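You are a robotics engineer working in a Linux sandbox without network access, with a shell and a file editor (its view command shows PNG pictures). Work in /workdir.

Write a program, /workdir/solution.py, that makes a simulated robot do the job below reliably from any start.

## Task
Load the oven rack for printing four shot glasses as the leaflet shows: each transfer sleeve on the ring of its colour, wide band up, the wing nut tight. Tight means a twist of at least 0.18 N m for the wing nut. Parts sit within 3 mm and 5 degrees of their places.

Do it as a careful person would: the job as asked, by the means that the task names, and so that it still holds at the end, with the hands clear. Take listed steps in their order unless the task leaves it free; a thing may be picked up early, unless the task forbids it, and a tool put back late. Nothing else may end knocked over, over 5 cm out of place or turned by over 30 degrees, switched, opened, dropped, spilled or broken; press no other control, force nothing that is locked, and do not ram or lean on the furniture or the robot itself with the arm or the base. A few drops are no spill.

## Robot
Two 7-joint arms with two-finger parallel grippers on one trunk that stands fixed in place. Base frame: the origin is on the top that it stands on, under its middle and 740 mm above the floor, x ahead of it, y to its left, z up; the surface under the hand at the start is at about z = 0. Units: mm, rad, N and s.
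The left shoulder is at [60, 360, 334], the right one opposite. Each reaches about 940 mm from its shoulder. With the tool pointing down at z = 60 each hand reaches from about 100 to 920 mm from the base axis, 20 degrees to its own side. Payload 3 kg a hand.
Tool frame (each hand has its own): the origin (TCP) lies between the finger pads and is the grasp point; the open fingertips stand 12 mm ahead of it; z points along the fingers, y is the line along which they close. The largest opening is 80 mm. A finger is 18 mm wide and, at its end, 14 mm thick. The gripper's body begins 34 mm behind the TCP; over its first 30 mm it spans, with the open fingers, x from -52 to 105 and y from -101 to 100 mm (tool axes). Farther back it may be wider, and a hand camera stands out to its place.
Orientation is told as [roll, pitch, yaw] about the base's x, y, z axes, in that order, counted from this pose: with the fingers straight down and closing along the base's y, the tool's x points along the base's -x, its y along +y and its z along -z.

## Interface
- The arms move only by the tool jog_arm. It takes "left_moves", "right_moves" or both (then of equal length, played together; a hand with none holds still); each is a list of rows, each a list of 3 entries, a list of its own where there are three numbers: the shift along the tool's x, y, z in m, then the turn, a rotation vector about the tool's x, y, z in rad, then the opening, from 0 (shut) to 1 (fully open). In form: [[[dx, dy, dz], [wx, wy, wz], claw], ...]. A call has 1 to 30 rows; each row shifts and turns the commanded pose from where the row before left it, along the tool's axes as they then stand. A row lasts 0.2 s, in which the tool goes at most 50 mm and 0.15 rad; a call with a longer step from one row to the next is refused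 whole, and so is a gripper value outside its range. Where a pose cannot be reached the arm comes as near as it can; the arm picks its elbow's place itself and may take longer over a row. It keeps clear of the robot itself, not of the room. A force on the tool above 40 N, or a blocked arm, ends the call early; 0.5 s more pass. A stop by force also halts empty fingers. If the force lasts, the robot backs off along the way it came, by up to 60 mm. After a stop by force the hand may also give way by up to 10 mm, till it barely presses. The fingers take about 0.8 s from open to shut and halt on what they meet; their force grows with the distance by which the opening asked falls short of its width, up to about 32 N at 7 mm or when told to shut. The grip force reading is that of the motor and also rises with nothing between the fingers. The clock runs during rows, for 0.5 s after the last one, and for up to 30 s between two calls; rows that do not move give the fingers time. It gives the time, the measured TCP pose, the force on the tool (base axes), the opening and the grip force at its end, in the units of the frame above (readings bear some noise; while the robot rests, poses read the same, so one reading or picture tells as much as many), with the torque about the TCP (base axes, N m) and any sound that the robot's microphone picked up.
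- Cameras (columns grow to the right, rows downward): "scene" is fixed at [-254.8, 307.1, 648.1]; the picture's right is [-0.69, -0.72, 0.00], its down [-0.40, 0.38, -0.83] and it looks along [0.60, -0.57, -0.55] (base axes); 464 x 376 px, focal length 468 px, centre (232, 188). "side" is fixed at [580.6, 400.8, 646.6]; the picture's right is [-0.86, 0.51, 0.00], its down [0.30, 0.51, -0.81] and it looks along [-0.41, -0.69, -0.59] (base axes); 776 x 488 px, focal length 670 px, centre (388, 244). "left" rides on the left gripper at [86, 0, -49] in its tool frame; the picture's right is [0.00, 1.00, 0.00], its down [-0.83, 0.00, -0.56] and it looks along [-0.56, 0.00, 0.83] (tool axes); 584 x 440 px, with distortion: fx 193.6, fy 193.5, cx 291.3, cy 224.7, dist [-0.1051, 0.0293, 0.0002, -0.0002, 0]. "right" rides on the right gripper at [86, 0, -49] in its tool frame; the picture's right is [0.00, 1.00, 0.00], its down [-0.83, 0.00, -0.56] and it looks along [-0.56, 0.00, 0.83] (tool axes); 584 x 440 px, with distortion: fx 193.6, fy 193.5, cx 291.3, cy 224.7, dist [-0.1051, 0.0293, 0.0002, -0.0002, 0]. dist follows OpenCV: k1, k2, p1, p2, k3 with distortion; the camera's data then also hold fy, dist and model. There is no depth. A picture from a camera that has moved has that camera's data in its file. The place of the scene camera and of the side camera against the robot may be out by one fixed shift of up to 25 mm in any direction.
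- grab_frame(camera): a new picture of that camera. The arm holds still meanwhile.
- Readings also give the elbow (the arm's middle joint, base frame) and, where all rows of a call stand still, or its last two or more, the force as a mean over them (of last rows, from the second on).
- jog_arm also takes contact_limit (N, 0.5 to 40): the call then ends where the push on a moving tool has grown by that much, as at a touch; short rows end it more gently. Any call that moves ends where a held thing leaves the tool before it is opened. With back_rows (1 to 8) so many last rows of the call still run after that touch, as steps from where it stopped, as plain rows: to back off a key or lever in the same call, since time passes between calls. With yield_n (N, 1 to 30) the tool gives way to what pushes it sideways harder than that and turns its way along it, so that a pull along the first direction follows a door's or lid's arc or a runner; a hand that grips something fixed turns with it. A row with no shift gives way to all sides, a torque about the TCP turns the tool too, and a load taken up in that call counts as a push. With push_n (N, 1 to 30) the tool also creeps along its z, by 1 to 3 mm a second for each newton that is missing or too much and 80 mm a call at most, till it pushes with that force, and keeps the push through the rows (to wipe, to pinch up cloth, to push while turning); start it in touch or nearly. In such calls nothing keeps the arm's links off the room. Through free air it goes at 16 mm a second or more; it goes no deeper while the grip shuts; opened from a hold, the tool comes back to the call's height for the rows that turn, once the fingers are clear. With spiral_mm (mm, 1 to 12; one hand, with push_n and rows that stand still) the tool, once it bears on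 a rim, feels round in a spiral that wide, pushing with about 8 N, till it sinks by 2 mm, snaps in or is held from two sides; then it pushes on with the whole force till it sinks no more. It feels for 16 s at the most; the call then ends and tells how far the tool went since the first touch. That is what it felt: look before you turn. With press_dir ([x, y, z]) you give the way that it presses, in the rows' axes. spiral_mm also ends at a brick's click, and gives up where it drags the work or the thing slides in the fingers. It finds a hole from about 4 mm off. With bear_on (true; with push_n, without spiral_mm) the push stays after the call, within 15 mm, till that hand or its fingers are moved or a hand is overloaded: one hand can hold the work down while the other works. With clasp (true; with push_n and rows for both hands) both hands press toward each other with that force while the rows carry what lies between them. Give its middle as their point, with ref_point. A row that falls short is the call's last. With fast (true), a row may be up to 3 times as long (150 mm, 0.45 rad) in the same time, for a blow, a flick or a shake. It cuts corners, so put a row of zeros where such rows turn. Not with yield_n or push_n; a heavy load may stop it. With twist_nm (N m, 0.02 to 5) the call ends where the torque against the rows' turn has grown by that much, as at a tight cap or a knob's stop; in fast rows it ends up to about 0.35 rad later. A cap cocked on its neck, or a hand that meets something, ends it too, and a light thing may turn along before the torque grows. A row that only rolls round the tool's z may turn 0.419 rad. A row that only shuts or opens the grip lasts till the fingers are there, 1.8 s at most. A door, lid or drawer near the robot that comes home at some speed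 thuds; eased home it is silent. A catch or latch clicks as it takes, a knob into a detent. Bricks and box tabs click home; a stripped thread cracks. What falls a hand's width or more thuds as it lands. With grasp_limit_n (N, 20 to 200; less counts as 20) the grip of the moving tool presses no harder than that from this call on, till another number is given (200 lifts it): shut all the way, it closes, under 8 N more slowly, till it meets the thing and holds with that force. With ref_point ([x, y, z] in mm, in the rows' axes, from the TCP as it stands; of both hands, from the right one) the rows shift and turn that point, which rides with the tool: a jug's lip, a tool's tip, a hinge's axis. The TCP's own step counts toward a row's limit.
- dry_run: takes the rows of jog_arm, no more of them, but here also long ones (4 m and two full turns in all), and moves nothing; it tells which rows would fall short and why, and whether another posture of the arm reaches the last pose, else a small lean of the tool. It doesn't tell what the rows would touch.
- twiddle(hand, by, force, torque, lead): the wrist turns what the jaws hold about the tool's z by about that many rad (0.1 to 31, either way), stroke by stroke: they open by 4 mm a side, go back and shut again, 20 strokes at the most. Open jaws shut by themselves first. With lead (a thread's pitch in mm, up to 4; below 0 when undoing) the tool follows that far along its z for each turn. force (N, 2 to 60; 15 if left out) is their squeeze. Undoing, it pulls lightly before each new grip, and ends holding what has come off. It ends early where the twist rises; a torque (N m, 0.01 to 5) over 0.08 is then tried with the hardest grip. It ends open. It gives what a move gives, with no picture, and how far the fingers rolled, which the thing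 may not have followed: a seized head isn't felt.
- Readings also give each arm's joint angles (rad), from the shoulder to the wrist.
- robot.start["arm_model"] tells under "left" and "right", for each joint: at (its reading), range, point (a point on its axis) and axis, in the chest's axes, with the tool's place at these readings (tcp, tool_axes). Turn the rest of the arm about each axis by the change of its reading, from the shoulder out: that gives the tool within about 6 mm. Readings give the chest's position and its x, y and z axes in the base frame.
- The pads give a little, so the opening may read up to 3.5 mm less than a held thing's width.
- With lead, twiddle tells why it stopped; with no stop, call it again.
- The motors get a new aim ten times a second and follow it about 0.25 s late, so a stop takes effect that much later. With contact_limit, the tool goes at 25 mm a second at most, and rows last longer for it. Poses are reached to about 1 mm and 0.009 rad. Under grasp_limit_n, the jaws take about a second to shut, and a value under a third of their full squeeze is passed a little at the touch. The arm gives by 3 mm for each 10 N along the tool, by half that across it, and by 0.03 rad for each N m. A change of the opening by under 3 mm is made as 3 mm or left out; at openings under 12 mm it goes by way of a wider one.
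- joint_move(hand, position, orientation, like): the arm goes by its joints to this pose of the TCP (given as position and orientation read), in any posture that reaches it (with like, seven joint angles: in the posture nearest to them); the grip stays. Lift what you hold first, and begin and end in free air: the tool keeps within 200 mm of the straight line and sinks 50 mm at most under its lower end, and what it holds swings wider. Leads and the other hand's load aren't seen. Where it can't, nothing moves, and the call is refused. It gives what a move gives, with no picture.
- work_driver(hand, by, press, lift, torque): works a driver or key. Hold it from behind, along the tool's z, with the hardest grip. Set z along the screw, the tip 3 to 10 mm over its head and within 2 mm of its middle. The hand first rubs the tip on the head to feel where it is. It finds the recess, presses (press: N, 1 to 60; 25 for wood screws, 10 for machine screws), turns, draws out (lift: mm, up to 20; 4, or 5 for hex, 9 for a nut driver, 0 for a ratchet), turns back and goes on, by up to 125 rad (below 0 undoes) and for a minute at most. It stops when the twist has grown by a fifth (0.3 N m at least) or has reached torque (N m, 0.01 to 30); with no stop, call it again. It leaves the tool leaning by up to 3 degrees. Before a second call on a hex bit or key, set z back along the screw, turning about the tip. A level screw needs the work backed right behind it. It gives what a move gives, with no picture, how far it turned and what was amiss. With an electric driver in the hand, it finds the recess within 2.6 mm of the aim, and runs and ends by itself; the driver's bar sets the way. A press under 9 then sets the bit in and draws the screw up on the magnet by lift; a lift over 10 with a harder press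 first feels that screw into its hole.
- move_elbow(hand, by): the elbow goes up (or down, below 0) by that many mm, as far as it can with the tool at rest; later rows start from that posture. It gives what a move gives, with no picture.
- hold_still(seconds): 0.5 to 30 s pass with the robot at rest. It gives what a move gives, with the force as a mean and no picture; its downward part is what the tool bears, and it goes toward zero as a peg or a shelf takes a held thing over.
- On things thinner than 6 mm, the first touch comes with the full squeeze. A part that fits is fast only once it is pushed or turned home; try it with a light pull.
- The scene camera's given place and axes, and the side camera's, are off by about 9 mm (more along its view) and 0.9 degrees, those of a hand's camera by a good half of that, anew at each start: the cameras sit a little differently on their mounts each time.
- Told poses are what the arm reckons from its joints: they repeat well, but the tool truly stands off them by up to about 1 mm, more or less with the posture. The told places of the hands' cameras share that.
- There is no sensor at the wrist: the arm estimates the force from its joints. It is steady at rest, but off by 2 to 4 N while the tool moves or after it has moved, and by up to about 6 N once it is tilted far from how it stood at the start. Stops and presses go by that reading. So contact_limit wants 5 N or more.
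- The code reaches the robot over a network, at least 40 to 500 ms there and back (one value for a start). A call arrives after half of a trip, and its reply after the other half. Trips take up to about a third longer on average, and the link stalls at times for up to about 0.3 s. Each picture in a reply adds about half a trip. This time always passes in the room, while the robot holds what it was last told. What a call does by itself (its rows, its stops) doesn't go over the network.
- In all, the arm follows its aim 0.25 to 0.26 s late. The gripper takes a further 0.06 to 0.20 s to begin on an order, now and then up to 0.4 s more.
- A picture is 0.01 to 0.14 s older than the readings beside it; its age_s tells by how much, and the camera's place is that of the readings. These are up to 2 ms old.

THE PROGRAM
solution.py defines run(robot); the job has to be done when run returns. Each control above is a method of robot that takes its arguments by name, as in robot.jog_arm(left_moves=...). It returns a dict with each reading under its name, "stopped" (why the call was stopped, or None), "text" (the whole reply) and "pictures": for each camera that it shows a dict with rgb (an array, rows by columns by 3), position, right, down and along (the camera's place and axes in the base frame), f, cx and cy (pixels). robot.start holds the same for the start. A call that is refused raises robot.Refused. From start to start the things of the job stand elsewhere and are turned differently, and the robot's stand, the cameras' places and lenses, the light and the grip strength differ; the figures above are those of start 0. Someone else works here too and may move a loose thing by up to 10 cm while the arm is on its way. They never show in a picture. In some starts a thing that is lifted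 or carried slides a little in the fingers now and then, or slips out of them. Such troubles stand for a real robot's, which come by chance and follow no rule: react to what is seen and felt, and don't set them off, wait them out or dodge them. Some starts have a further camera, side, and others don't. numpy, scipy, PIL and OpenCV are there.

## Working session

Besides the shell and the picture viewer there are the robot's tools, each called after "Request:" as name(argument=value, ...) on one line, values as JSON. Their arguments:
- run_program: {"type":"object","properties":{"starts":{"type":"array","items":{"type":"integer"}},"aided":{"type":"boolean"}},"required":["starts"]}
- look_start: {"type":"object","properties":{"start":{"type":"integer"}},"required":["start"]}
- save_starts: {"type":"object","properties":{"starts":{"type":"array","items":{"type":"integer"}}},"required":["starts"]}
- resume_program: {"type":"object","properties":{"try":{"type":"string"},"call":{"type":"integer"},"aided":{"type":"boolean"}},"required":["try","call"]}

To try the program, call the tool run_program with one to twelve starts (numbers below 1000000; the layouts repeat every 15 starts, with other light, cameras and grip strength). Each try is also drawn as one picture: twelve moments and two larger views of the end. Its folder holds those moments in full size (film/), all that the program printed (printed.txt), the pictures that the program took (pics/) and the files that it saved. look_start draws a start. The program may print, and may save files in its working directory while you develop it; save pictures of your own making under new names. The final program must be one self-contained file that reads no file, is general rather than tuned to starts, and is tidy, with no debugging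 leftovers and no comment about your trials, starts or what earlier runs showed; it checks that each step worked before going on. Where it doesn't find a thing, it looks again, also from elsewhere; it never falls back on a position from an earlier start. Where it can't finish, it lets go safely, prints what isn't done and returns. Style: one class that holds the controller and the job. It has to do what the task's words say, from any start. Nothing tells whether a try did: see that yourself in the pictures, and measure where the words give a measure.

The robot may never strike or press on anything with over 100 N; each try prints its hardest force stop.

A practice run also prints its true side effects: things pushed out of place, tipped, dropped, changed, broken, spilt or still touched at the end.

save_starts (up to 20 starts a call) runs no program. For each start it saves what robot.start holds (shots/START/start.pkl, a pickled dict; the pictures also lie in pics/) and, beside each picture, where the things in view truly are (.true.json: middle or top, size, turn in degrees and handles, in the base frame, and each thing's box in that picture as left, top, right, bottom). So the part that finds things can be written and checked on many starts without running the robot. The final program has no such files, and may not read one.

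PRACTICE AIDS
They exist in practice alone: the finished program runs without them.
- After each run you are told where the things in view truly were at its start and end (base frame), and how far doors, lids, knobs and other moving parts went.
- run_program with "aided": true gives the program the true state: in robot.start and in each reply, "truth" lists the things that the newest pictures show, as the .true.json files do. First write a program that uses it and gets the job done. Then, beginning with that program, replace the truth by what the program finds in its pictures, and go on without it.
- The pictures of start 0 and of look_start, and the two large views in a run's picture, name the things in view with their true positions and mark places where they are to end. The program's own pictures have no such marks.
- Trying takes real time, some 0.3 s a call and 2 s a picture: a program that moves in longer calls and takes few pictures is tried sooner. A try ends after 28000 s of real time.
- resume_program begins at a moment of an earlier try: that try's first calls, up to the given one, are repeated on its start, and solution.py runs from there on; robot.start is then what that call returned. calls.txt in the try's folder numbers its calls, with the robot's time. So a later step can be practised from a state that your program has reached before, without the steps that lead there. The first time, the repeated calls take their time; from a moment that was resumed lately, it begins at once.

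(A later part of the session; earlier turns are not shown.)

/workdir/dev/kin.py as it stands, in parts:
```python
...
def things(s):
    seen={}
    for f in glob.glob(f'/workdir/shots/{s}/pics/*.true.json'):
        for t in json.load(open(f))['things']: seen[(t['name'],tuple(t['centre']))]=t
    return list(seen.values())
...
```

```bash
cd /workdir; cat dev/body.py; cat dev/vis0.py; cat dev/fit0.py; cat dev/mont.py; cat solution.py | tail -80
```

```text
from kin import *
def chain(a,b,n):
    a=np.array(a,float);b=np.array(b,float)
    return [a+(b-a)*t for t in np.linspace(0,1,n)]
# frame index: 0 base,1..7 links; spheres x,y,z,r
LINKS={
0: chain([0,0,-320,72],[0,0,-215,58],4)+chain([-80,0,-300,75],[-30,0,-260,62],2),
1: chain([0,0,-190,56],[0,0,-110,56],4)+chain([0,-20,-75,56],[0,-72,0,57],4)+chain([0,-40,0,56],[0,0,0,56],2),
2: chain([0,0,190,56],[0,0,110,56],4)+chain([0,20,75,56],[0,72,0,57],4)+chain([0,40,0,56],[0,0,0,56],2),
3: chain([0,0,200,56],[0,0,240,56],2)+chain([30,20,272,56],[82.5,56,316,56],3)+[np.array([82.5,20,316,56])],
4: chain([0,-56,0,56],[0,-10,0,56],2)+chain([-30,-35,30,56],[-82.5,0,85,56],3)+[np.array([-82.5,0,120,56])],
5: chain([0,0,-240,56],[0,20,-195,50],2)+chain([0,55,-160,40],[0,88,-60,36],4)+chain([0,80,0,50],[0,55,0,50],2),
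6: chain([0,0,0,50],[-88,0,0,50],4)+chain([-88,0,-52,46],[-88,0,25,46],3)+[np.array([0,-10,0,48])],
7: chain([0,0,-140,46],[0,0,-125,46],2)+chain([0,-45,-124,25],[0,-66,-122,22],2)+chain([0,-72,-85,31],[0,75,-85,31],7)+chain([0,-78,-57,23],[0,78,-57,23],7)+chain([-42,-15,-45,12],[-42,15,-45,12],3)+chain([-42,-15,-62,12],[-42,15,-62,12],3)+chain([40,0,-80,9],[75,0,-65,9],3)+[np.array([93,0,-58,21])],
}
LINKS={k:np.array(v) for k,v in LINKS.items()}
def frames(q):
    R1=Rz(q[0]);R2=R1@Ry(q[1]);R3=R2@Rz(q[2]); e=S+R3@[82.5,0,316]
    R4=R3@Ry(q[3]); w=e+R4@[-82.5,0,384]; R5=R4@Rz(q[4]); R6=R5@Ry(q[5]); R7=R6@Rz(q[6]); p=w+R6@[-88,0,207]
    return [(np.eye(3),S),(R1,S),(R2,S),(R3,S),(R4,e),(R5,w),(R6,w),(R7,p)]
def spheres(q,hand='right',mirror=True):
    F=frames(q); out={}
    for k,v in LINKS.items():
        c=v[:,:3]
        if hand=='left' and not mirror: c=c*[1,-1,1]
        c=c@F[k][0].T+F[k][1]
        if hand=='left': c=c*[1,-1,1]
        out[k]=np.c_[c,v[:,3]]
    return out
def gap(A,B): return (np.linalg.norm(A[:,None,:3]-B[None,:,:3],axis=2)-A[:,None,3]-B[None,:,3]).min()
def selfgap(q,all=False):
    s=spheres(q); g={(i,j):gap(s[i],s[j]) for i in (0,1,2) for j in (5,6,7)}
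    return g if all else min(g.values())
if __name__=='__main__':
    for q in ([0.717,-0.386,-0.922,2.904,2.527,-0.559,0.372],[0.546,-0.155,-0.89,2.897,2.791,-0.365,-0.01],[0.234,-0.344,-0.595,2.95,2.745,-0.513,0.017],[0.286,-0.377,-0.393,3.009,2.843,-0.501,0.183],[0.913,-0.209,-0.883,2.787,2.812,-0.508,0.332]):
        print({k:round(v) for k,v in selfgap(q,True).items()})
    from vis0 import *; from mont import mont
    ims=[]
    def draw(c,st):
        sc=2
        im=cv2.resize(c['rgb'],None,fx=sc,fy=sc,interpolation=cv2.INTER_CUBIC)
        for h in ('left','right'):
            for k,v in spheres(st[h+'_joint angles'],h,False).items():
                for s in v:
                    d=(s[:3]-c['position'])@c['along']
                    if d<130: continue
                    u=(project(c,s[None,:3])[0]+.5)*sc
                    cv2.circle(im,(int(u[0]),int(u[1])),int(sc*c['f']*s[3]/d),[(255,0,0),(0,255,0),(0,0,255),(255,255,0)][k%4],1)
        return im
    for s in (1,7):
        d=pickle.load(open(f'/workdir/shots/{s}/start.pkl','rb')); ims.append(draw(d['pictures']['side'],d)[:,200:1368])
    L=pickle.load(open('/workdir/runs/003_start0/log.pkl','rb'))
    for tag,cn,c,st,_ in L:
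        if tag=='hand': ims.append(draw(c,st))
    mont(ims,'/workdir/tmp/a.png',2,.85,1.2)
import numpy as np, cv2, pickle
def project(c,P):
    P=np.asarray(P,float); d=P-c['position']; z=d@c['along']; zz=np.where(z>1,z,1)
    x=d@c['right']/zz; y=d@c['down']/zz
    if 'dist' in c:
        k1,k2,p1,p2,k3=c['dist']; r2=x*x+y*y; g=1+k1*r2+k2*r2*r2+k3*r2**3
        x,y=x*g+2*p1*x*y+p2*(r2+2*x*x), y*g+p1*(r2+2*y*y)+2*p2*x*y
    u=np.stack([c['f']*x+c['cx'],c.get('fy',c['f'])*y+c['cy']],-1); u[z<=1]=-1e4
    return u
def ortho(c,x0,x1,y0,y1,z,res=1.):
    xs=np.arange(x1,x0,-res); ys=np.arange(y1,y0,-res)
    X,Y=np.meshgrid(xs,ys,indexing='ij'); P=np.stack([X,Y,np.full_like(X,z,dtype=float)],-1)
    u=project(c,P).astype(np.float32)
    return cv2.remap(c['rgb'],u[...,0],u[...,1],cv2.INTER_LINEAR)
def grid(im,x0,x1,y0,y1,res,step=100):
    im=im.copy()
    for x in range(int(np.ceil(x0/step))*step,int(x1),step):
        r=int((x1-x)/res); cv2.line(im,(0,r),(im.shape[1],r),(255,255,0),1); cv2.putText(im,str(x),(0,r-2),0,.35,(255,255,0))
    for y in range(int(np.ceil(y0/step))*step,int(y1),step):
        r=int((y1-y)/res); cv2.line(im,(r,0),(r,im.shape[0]),(255,255,0),1); cv2.putText(im,str(y),(r+2,10),0,.35,(255,255,0))
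    return im
import numpy as np, cv2, pickle
from scipy.optimize import least_squares
from scipy.spatial.transform import Rotation as Rot
from scipy.ndimage import map_coordinates
from vis0 import project
np.set_printoptions(precision=3,suppress=True,linewidth=200)
def adj(c,d):
    A=np.stack([c['right'],c['down'],c['along']],1); u,_,vt=np.linalg.svd(A); A=u@vt
    o=dict(c); o['position']=c['position']+A@d[:3]; B=A@Rot.from_rotvec(d[3:6]/100).as_matrix()
    o['right'],o['down'],o['along']=B.T; return o
def feat(c):
    if 'F' not in c:
        f=np.log(cv2.GaussianBlur(c['rgb'].astype(np.float32),(0,0),.7)+12); c['F']=f
    return c['F']
def circle(x,y,z,r,n=48,a0=0,a1=2*np.pi):
    a=np.linspace(a0,a1,n,endpoint=False)
    return np.stack([x+r*np.cos(a),y+r*np.sin(a),np.full(n,z*1.)],1),np.stack([-np.sin(a),np.cos(a),0*a],1)
def search(c,P,T,L,w=None):
    u=project(c,P); t=project(c,P+T*.1)-u; n=np.stack([t[:,1],-t[:,0]],1); n/=np.linalg.norm(n,axis=1,keepdims=True)+1e-9
    s=np.arange(-L-1,L+1.01,.5); g=(u[:,None]+s[None,:,None]*n[:,None]).astype(np.float32)
    pr=cv2.remap(feat(c),g[...,0],g[...,1],cv2.INTER_CUBIC)
    d=pr[:,2:]-pr[:,:-2]
    e=np.linalg.norm(d,axis=2) if w is None else d@w
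    k=np.clip(e[:,1:-1].argmax(1)+1,1,e.shape[1]-2); i=np.arange(len(k))
    a,b,cc=e[i,k-1],e[i,k],e[i,k+1]; off=np.clip(.5*(a-cc)/(a-2*b+cc-1e-9),-1,1)
    m=u+n*(s[k+1]+off*.5)[:,None]
    H,W=c['rgb'].shape[:2]
    ok=(u[:,0]>L+2)&(u[:,0]<W-L-3)&(u[:,1]>L+2)&(u[:,1]<H-L-3)&(b>.03)&(b>=a)&(b>=cc)
    return m,n,ok,b
def draw(c,curves,sc=4,crop=None,gam=1.3):
    im=(255*(c['rgb']/255.)**(1/gam)).astype('uint8')
    U=[project(c,P) for P in curves]
    if crop is None:
        a=np.concatenate(U); crop=(max(0,int(a[:,0].min())-12),max(0,int(a[:,1].min())-12),min(im.shape[1],int(a[:,0].max())+12),min(im.shape[0],int(a[:,1].max())+12))
    im=cv2.resize(im[crop[1]:crop[3],crop[0]:crop[2]],None,fx=sc,fy=sc,interpolation=cv2.INTER_CUBIC)
    for u in U:
        for p in (u-crop[:2]+.5)*sc-.5: cv2.circle(im,(int(round(p[0])),int(round(p[1]))),1,(0,255,255),-1)
    return im
def load(run,cam='right'): return [(t,c,st,tr) for t,cn,c,st,tr in pickle.load(open(f'/workdir/runs/{run}/log.pkl','rb')) if cn==cam]
import sys,numpy as np
from PIL import Image,ImageDraw
def mont(files,out,cols=2,scale=1.,gain=1.,rot=0,crop=None):
    ims=[]
    for f in files:
        im=Image.open(f).convert('RGB') if isinstance(f,str) else Image.fromarray(f)
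        if crop: im=im.crop(crop)
        if rot: im=im.rotate(rot)
        if gain!=1: im=Image.fromarray((255*(np.asarray(im)/255.)**(1/gain)).astype('uint8'))
        im=im.resize((int(im.width*scale),int(im.height*scale)),Image.LANCZOS)
        if isinstance(f,str): ImageDraw.Draw(im).text((3,3),f.split('/')[-1],fill=(255,255,0))
        ims.append(im)
    W=max(i.width for i in ims);H=max(i.height for i in ims)
    m=Image.new('RGB',(W*cols,H*((len(ims)+cols-1)//cols)))
    for i,im in enumerate(ims): m.paste(im,((i%cols)*W,(i//cols)*H))
    m.save(out)
if __name__=='__main__':
    import argparse
    a=argparse.ArgumentParser(); a.add_argument('f',nargs='+'); a.add_argument('-o',default='/workdir/tmp/m.png'); a.add_argument('-c',type=int,default=2); a.add_argument('-s',type=float,default=1); a.add_argument('-g',type=float,default=1); a.add_argument('-r',type=int,default=0); a.add_argument('-x',type=int,nargs=4)
    a=a.parse_args(); mont(a.f,a.o,a.c,a.s,a.g,a.r,a.x)
        st=s.st
        print(tag,'t',st['t'],h,st[h+'_position'],st[h+'_orientation'],'q',st[h+'_joint angles'],'F',st[h+'_force'],'T',st[h+'_wrist_torque'],'w',st[h+'_width'],st[h+'_finger_force'],'stop',st['stopped'],list(st.get('pictures',{})))
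    def move(s,h,p,R,step=40,rot=.12,**k):
        rows=s.rows(h,p,R,step,rot)
        for i in range(0,len(rows),30):
            t=time.time()
            s.st=s.r.jog_arm(**{h+'_moves':rows[i:i+30]},**k); s.show(h,'move %s (%.1fs)'%(np.round(p),time.time()-t))
            if s.st['stopped']: break
    def grip(s,h,mm,**k):
        s.claw[h]=mm/80; s.st=s.r.jog_arm(**{h+'_moves':[[[0,0,0],[0,0,0],mm/80]]},**k); s.show(h,'grip')
    def jm(s,h,p,R,like=None):
        try:
            k={} if like is None else {'like':[float(x) for x in like]}
            s.st=s.r.joint_move(hand=h,position=[float(x) for x in p],orientation=R2rpy(R),**k); s.show(h,'jm %s'%np.round(p)); return True
        except s.r.Refused as e: print('refused',e); return False
    def snap(s,c,tag=''):
        r=s.r.grab_frame(camera=c); s.log.append((tag,c,r['pictures'][c],{k:v for k,v in s.st.items() if k not in('pictures',)},r.get('truth'))); return r
    def save(s): pickle.dump(s.log,open('log.pkl','wb'))
LO=np.array([-2.862,-1.728,-2.862,0.105,-2.862,-0.576,-3.648]);HI=np.array([2.862,1.728,2.862,3.037,2.862,3.124,2.077])
def Rz(a): c,s=np.cos(a),np.sin(a); return np.array([[c,-s,0],[s,c,0],[0,0,1]])
def Ry(a): c,s=np.cos(a),np.sin(a); return np.array([[c,0,s],[0,1,0],[-s,0,c]])
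def Rx(a): c,s=np.cos(a),np.sin(a); return np.array([[1,0,0],[0,c,-s],[0,s,c]])
S=np.array([60,-360,334.])
def fk(q):
    R3=Rz(q[0])@Ry(q[1])@Rz(q[2]); e=S+R3@[82.5,0,316]
    R4=R3@Ry(q[3]); w=e+R4@[-82.5,0,384]
    R6=R4@Rz(q[4])@Ry(q[5]); R7=R6@Rz(q[6])
    p=w+R6@[-88,0,207]
    return p,R7,e,w
def ik(p,R,q7):
    R6=R@Rz(-q7); w=p-R6@[-88,0,207]; d=w-S; L=np.linalg.norm(d)
    a=np.hypot(82.5,316);b=np.hypot(82.5,384)
    c=(L*L-a*a-b*b)/(2*a*b)
    if abs(c)>1: return []
    q4=np.arccos(c)+np.arctan2(82.5,316)+np.arctan2(82.5,384)
    d4=Ry(-q4)@[82.5,0,316]+[-82.5,0,384]   # d in frame 4
    d6=R6.T@d
    # Rz(q5)Ry(q6) d6 = d4
    rho=np.hypot(d6[0],d6[2])
    if abs(d4[2])>rho: return []
    out=[]
    for sg in (1,-1):
        q6=np.arctan2(-d6[0],d6[2])+sg*np.arccos(d4[2]/rho)
        q6=(q6+1.5)%(2*np.pi)-1.5
        v=Ry(q6)@d6
        q5=np.arctan2(d4[1],d4[0])-np.arctan2(v[1],v[0]); q5=(q5+np.pi)%(2*np.pi)-np.pi
        R3=R6@Ry(-q6)@Rz(-q5)@Ry(-q4)
        for s2 in (1,-1):
            q2=s2*np.arccos(np.clip(R3[2,2],-1,1)); q1=np.arctan2(s2*R3[1,2],s2*R3[0,2]); q3=np.arctan2(s2*R3[2,1],-s2*R3[2,0])
            q=np.array([q1,q2,q3,q4,q5,q6,q7])
            if (q>=LO).all() and (q<=HI).all(): out.append(q)
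    return out

def margin(q): return np.minimum(q-LO,HI-q).min()
def best(p,R,cond=lambda q:True,near=None):
    c=[q for q7 in np.arange(LO[6],HI[6],.02) for q in ik(np.array(p,float),R,q7) if cond(q)]
    if not c: return None
    return max(c,key=lambda q:min(margin(q),.3)-(0 if near is None else .02*np.linalg.norm(q-near)))
def run(robot):
    b=B(robot)
    b.move('left',[500,150,380],DOWN)
    def truth(name):
        print([ (t['centre'],t['size'],t['tilt']) for t in b.st['truth'] if name in t['name']])
    show=np.array([400,-200,260.])
    def inspect(xy,top,g,yaw,widths,tag):
        R=Rz(yaw)@DOWN
        b.move('right',[*xy,200],R); b.move('right',[*xy,top+30],R); b.snap('right',tag)
        b.move('right',[*xy,top-g],R,20); b.move('right',[*xy,top-g],R,20); b.snap('right',tag)
        for w in widths:
            b.grip('right',w); b.st=robot.hold_still(seconds=.5); b.show('right')
        b.snap('right',tag)
        b.move('right',[*xy,200],R,20); b.snap('right',tag)
        b.move('right',show,Rz(-np.pi/2)@Ry(1.3)@DOWN); b.snap('right',tag); b.snap('left',tag)
        b.move('right',show,Rz(-np.pi/2)@Ry(.3)@DOWN); b.snap('left',tag)
        b.move('right',[*xy,200],R); b.move('right',[*xy,top-g+1],R,20); b.grip('right',80); b.move('right',[*xy,200],R); truth(tag)
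    b.move('left',[400,40,300],Rz(-np.pi/2)@Ry(-.8)@DOWN)
    inspect([446,-367],80,8,-.6,[44,40,36,32,0],'glass')
    inspect([370,-455],74,8,-1.57,[48,44,41,38,35,30,0],'sunrise')
    inspect([299,-148],64,8,-.6,[58,54,51,48,45,40,0],'wrap')
    b.save()
```

View /workdir/start0/pics/000_side.png

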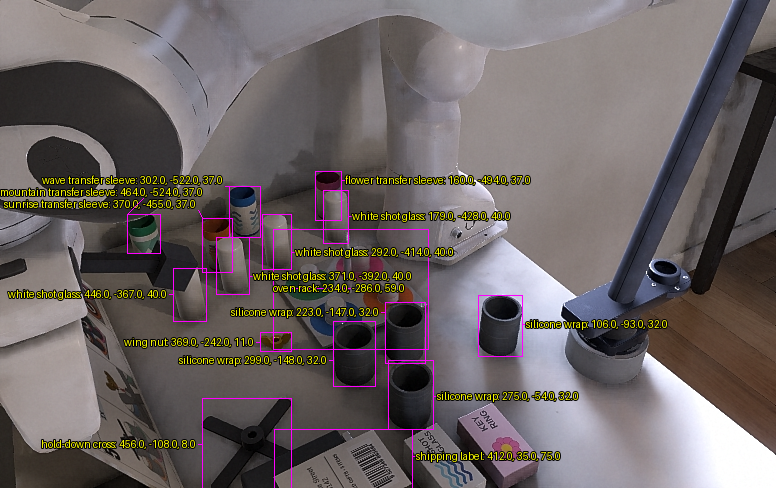

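```bash
cd /workdir; cat dev/kin.py | tail -12; ls shots/0 shots/0/pics runs/003_start0 runs/003_start0/pics runs/004_start6/pics runs/005_start0/pics; python - <<'E'
import sys; sys.path.insert(0,'dev')
from kin import *
for t in things(0): print(t)
E
```

```text
        for t in json.load(open(f))['things']: seen[(t['name'],tuple(t['centre']))]=t
    return list(seen.values())
if __name__=='__main__':
    for s in (0,3,11):
        d=pickle.load(open(f'/workdir/shots/{s}/start.pkl','rb'))
        m=d['arm_model']['right']
        q=np.array(m['at'])+np.random.randn(7)*.3
        print(poe(m,q)[0],fk(q)[0]); print(np.abs(poe(m,q)[1]-fk(q)[1]).max())
        m=d['arm_model']['left']
        q=np.array(m['at'])+np.random.randn(7)*.3
        M=np.diag([1,-1,1]); print(poe(m,q)[0],M@fk(q)[0]); print(np.abs(poe(m,q)[1]-M@fk(q)[1]@M).max())
        p,R,_,_=fk(q); print(q,ik(p,R,q[6]))
runs/003_start0:
calls.txt
film
film.png
log.pkl
pics
printed.txt
solution.py

runs/003_start0/pics:
000_left.json
000_left.png
000_right.json
000_right.png
000_scene.json
000_scene.png
000_side.json
000_side.png
002_right.json
002_right.png
007_right.json
007_right.png
010_right.json
010_right.png
012_right.json
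012_right.png
014_right.json
014_right.png
016_right.json
016_right.png
019_right.json
019_right.png
021_right.json
021_right.png
025_left.json
025_left.png
027_left.json
027_left.png
028_scene.json
028_scene.png
029_side.json
029_side.png

runs/004_start6/pics:
000_left.json
000_left.png
000_right.json
000_right.png
000_scene.json
000_scene.png
000_side.json
000_side.png
005_scene.json
005_scene.png
007_scene.json
007_scene.png
009_scene.json
009_scene.png
010_right.json
010_right.png
011_side.json
011_side.png
023_scene.json
023_scene.png
024_right.json
024_right.png
026_right.json
026_right.png
030_right.json
030_right.png
032_right.json
032_right.png
033_scene.json
033_scene.png

runs/005_start0/pics:
000_left.json
000_left.png
000_right.json
000_right.png
000_scene.json
000_scene.png
000_side.json
000_side.png
006_right.json
006_right.png
009_right.json
009_right.png
022_right.json
022_right.png
025_right.json
025_right.png
027_right.json
027_right.png
028_left.json
028_left.png
031_left.json
031_left.png
040_right.json
040_right.png
043_right.json
043_right.png
061_right.json
061_right.png
063_right.json
063_right.png
066_right.json
066_right.png
067_left.json
067_left.png
069_left.json
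069_left.png
078_right.json
078_right.png
081_right.json
081_right.png
099_right.json
099_right.png
102_right.json
102_right.png
104_right.json
104_right.png
105_left.json
105_left.png
108_left.json
108_left.png

shots/0:
pics
start.pkl

shots/0/pics:
000_left.json
000_left.png
000_left.true.json
000_right.json
000_right.png
000_right.true.json
000_scene.json
000_scene.png
000_scene.true.json
000_side.json
000_side.png
000_side.true.json
{'name': 'oven rack', 'centre': [234.0, -286.0, 59.0], 'size': [170.0, 170.0, 118.0], 'yaw': -90.0, 'tilt': 0, 'foot_top_z': [0.0, 118.0]}
{'name': 'white shot glass', 'centre': [179.0, -428.0, 40.0], 'size': [38.0, 38.0, 80.0], 'yaw': -70.0, 'tilt': 0, 'foot_top_z': [0.0, 80.0]}
{'name': 'sunrise transfer sleeve', 'centre': [370.0, -455.0, 37.0], 'size': [42.0, 42.0, 74.0], 'yaw': -89.0, 'tilt': 0, 'foot_top_z': [0.0, 74.0]}
{'name': 'silicone wrap', 'centre': [223.0, -147.0, 32.0], 'size': [52.0, 51.0, 64.0], 'yaw': -76.0, 'tilt': 0, 'foot_top_z': [0.0, 64.0]}
{'name': 'white shot glass', 'centre': [292.0, -414.0, 40.0], 'size': [38.0, 38.0, 80.0], 'yaw': -76.0, 'tilt': 0, 'foot_top_z': [0.0, 80.0]}
{'name': 'flower transfer sleeve', 'centre': [160.0, -494.0, 37.0], 'size': [42.0, 42.0, 74.0], 'yaw': -84.0, 'tilt': 0, 'foot_top_z': [0.0, 74.0]}
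{'name': 'silicone wrap', 'centre': [106.0, -93.0, 32.0], 'size': [52.0, 51.0, 64.0], 'yaw': -85.0, 'tilt': 0, 'foot_top_z': [0.0, 64.0]}
{'name': 'white shot glass', 'centre': [446.0, -367.0, 40.0], 'size': [38.0, 38.0, 80.0], 'yaw': -96.0, 'tilt': 0, 'foot_top_z': [0.0, 80.0], 'box': [-69, -26, 28, 54]}
{'name': 'mountain transfer sleeve', 'centre': [464.0, -524.0, 37.0], 'size': [42.0, 42.0, 74.0], 'yaw': -86.0, 'tilt': 0, 'foot_top_z': [0.0, 74.0]}
{'name': 'silicone wrap', 'centre': [299.0, -148.0, 32.0], 'size': [52.0, 51.0, 64.0], 'yaw': -80.0, 'tilt': 0, 'foot_top_z': [0.0, 64.0]}
{'name': 'white shot glass', 'centre': [371.0, -392.0, 40.0], 'size': [38.0, 38.0, 80.0], 'yaw': -81.0, 'tilt': 0, 'foot_top_z': [0.0, 80.0]}
{'name': 'wave transfer sleeve', 'centre': [302.0, -522.0, 37.0], 'size': [42.0, 42.0, 74.0], 'yaw': -15.0, 'tilt': 0, 'foot_top_z': [0.0, 74.0]}
{'name': 'silicone wrap', 'centre': [275.0, -54.0, 32.0], 'size': [52.0, 51.0, 64.0], 'yaw': -96.0, 'tilt': 0, 'foot_top_z': [0.0, 64.0]}
{'name': 'hold-down cross', 'centre': [456.0, -108.0, 8.0], 'size': [109.0, 109.0, 16.0], 'yaw': -102.0, 'tilt': 0, 'foot_top_z': [0.0, 16.0], 'box': [166, -2, 256, 105]}
{'name': 'wing nut', 'centre': [369.0, -242.0, 11.0], 'size': [42.0, 18.0, 22.0], 'yaw': -18.0, 'tilt': 0, 'foot_top_z': [0.0, 22.0]}
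{'name': 'shipping label', 'centre': [412.0, 35.0, 75.0], 'size': [76.0, 114.0, 0.0], 'yaw': -90.0, 'tilt': 0, 'foot_top_z': [75.0, 76.0], 'box': [288, -1, 367, 51]}
```

```bash
cd /workdir; python dev/mont.py runs/003_start0/pics/0{02,07,10,12,14,16}_right.png -c 2 -s 1.3 -g 1.3 -o tmp/m.png; python dev/mont.py runs/005_start0/pics/0{06,09,22,25,27,40}_right.png -c 2 -s 1.3 -g 1.3 -o tmp/m2.png
```

```text
(no output)
```

View /workdir/tmp/m.png

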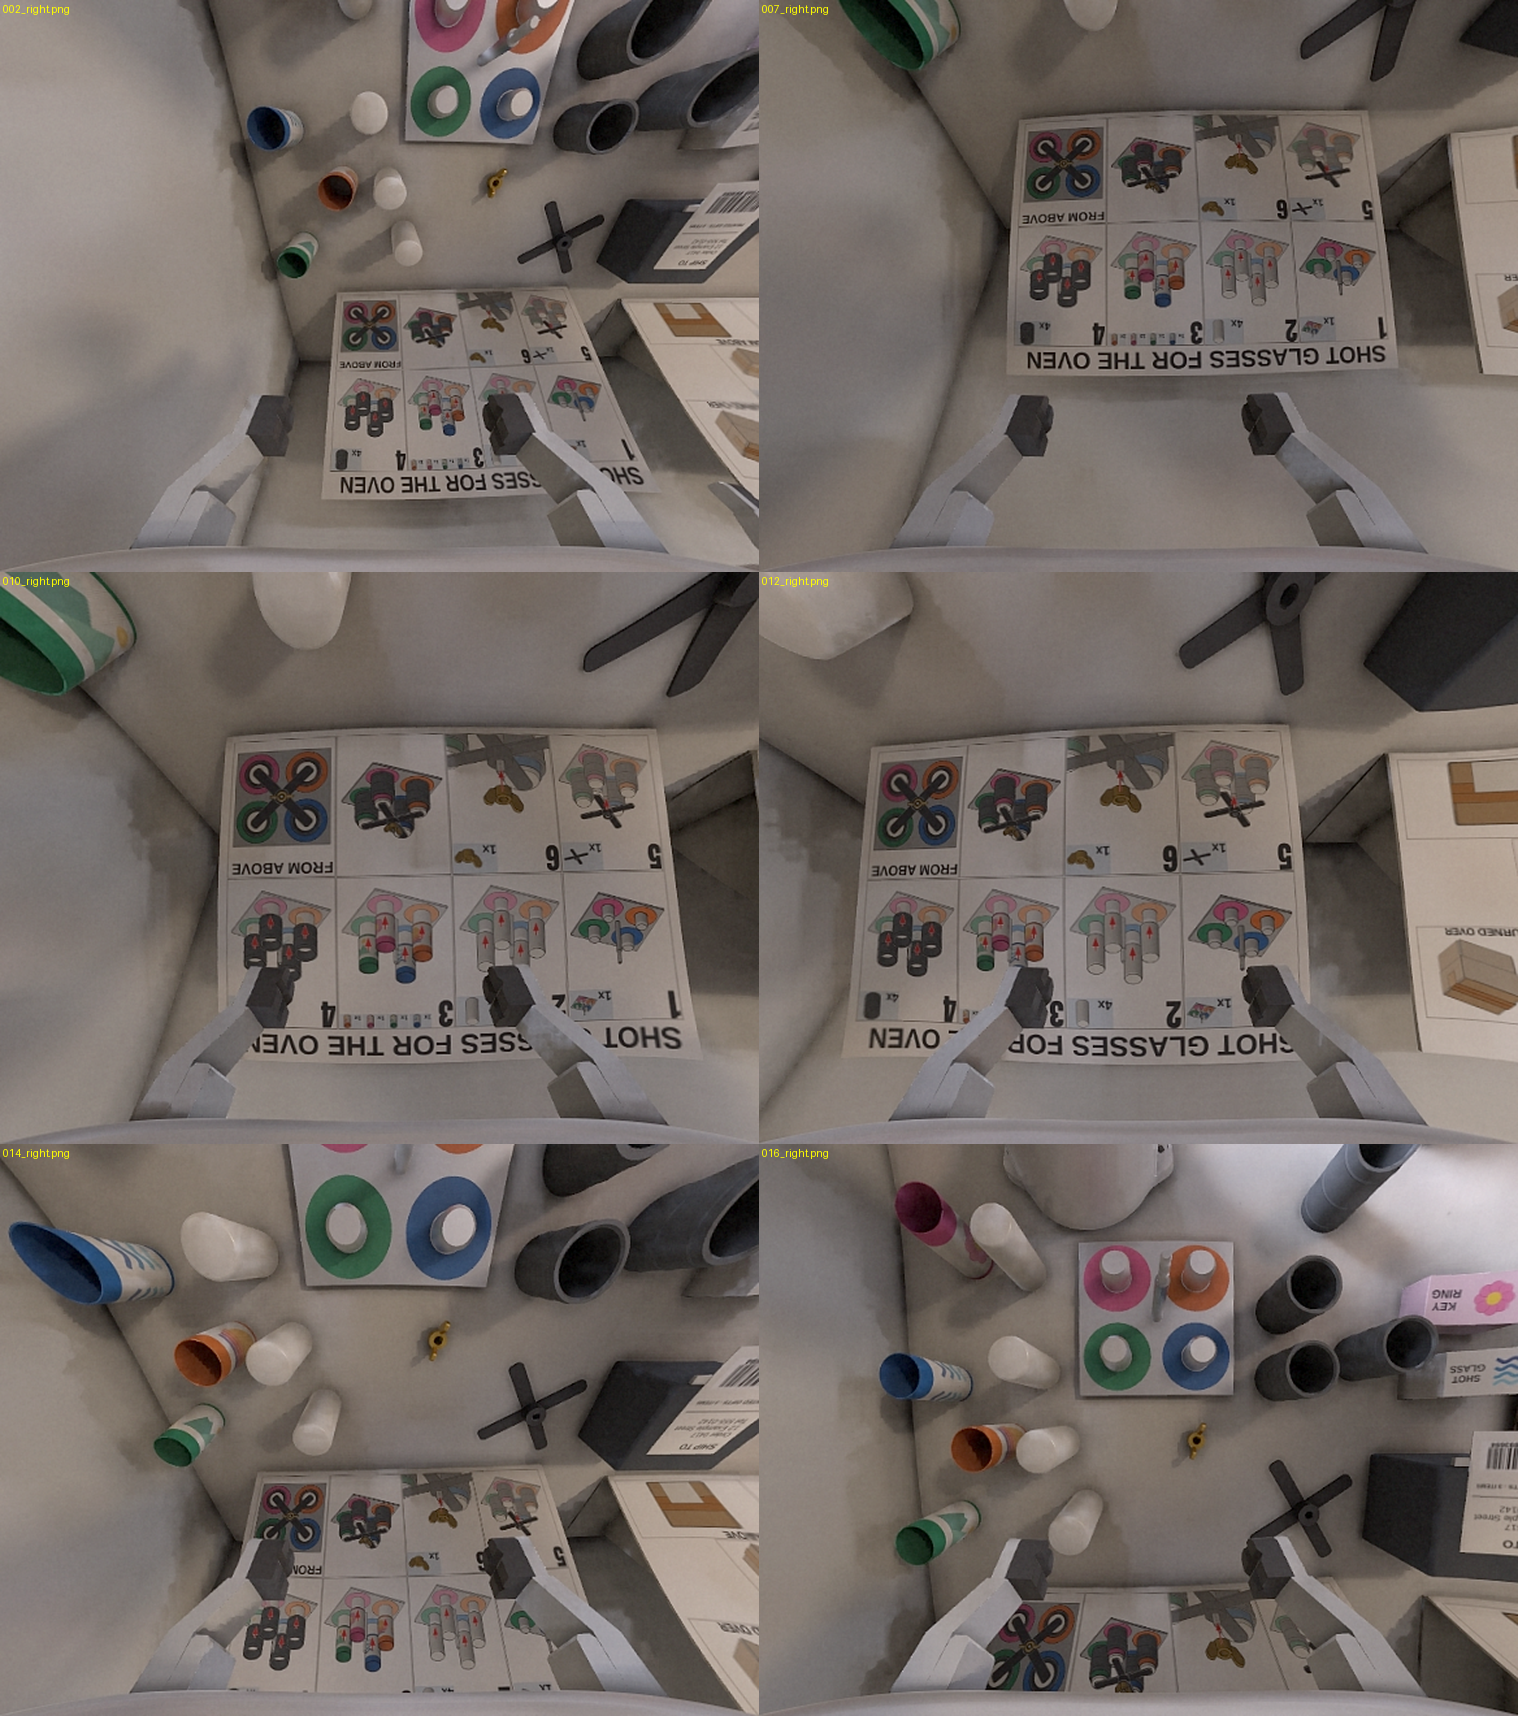

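View /workdir/tmp/m2.png

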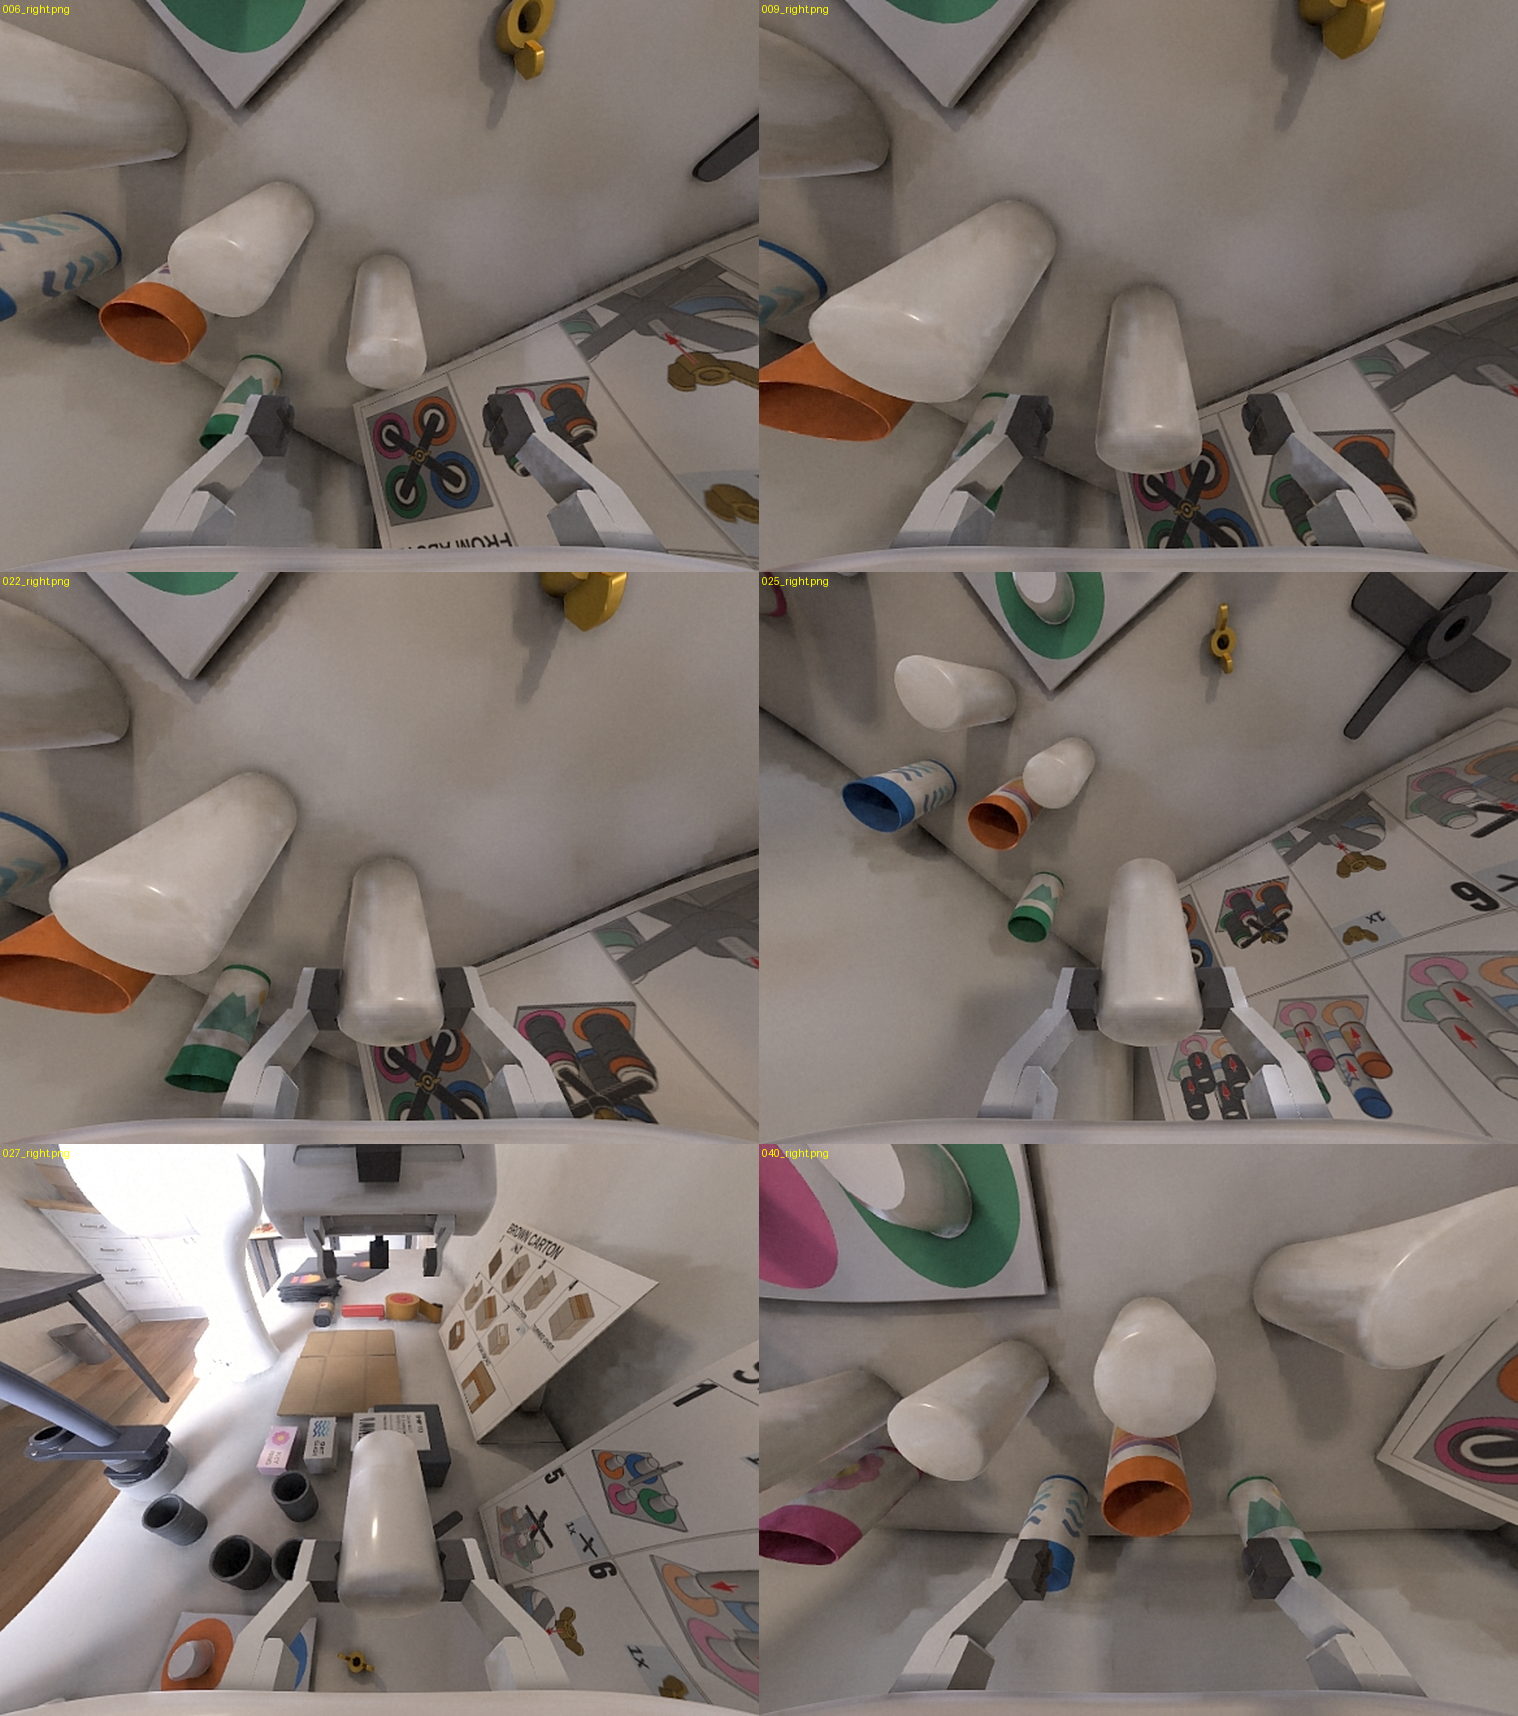

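```bash
cd /workdir; python dev/mont.py runs/005_start0/pics/{028,031,067,069,105,108}_left.png -c 3 -s 2.2 -g 1.3 -x 170 90 420 340 -o tmp/m.png
```

```text
(no output)
```

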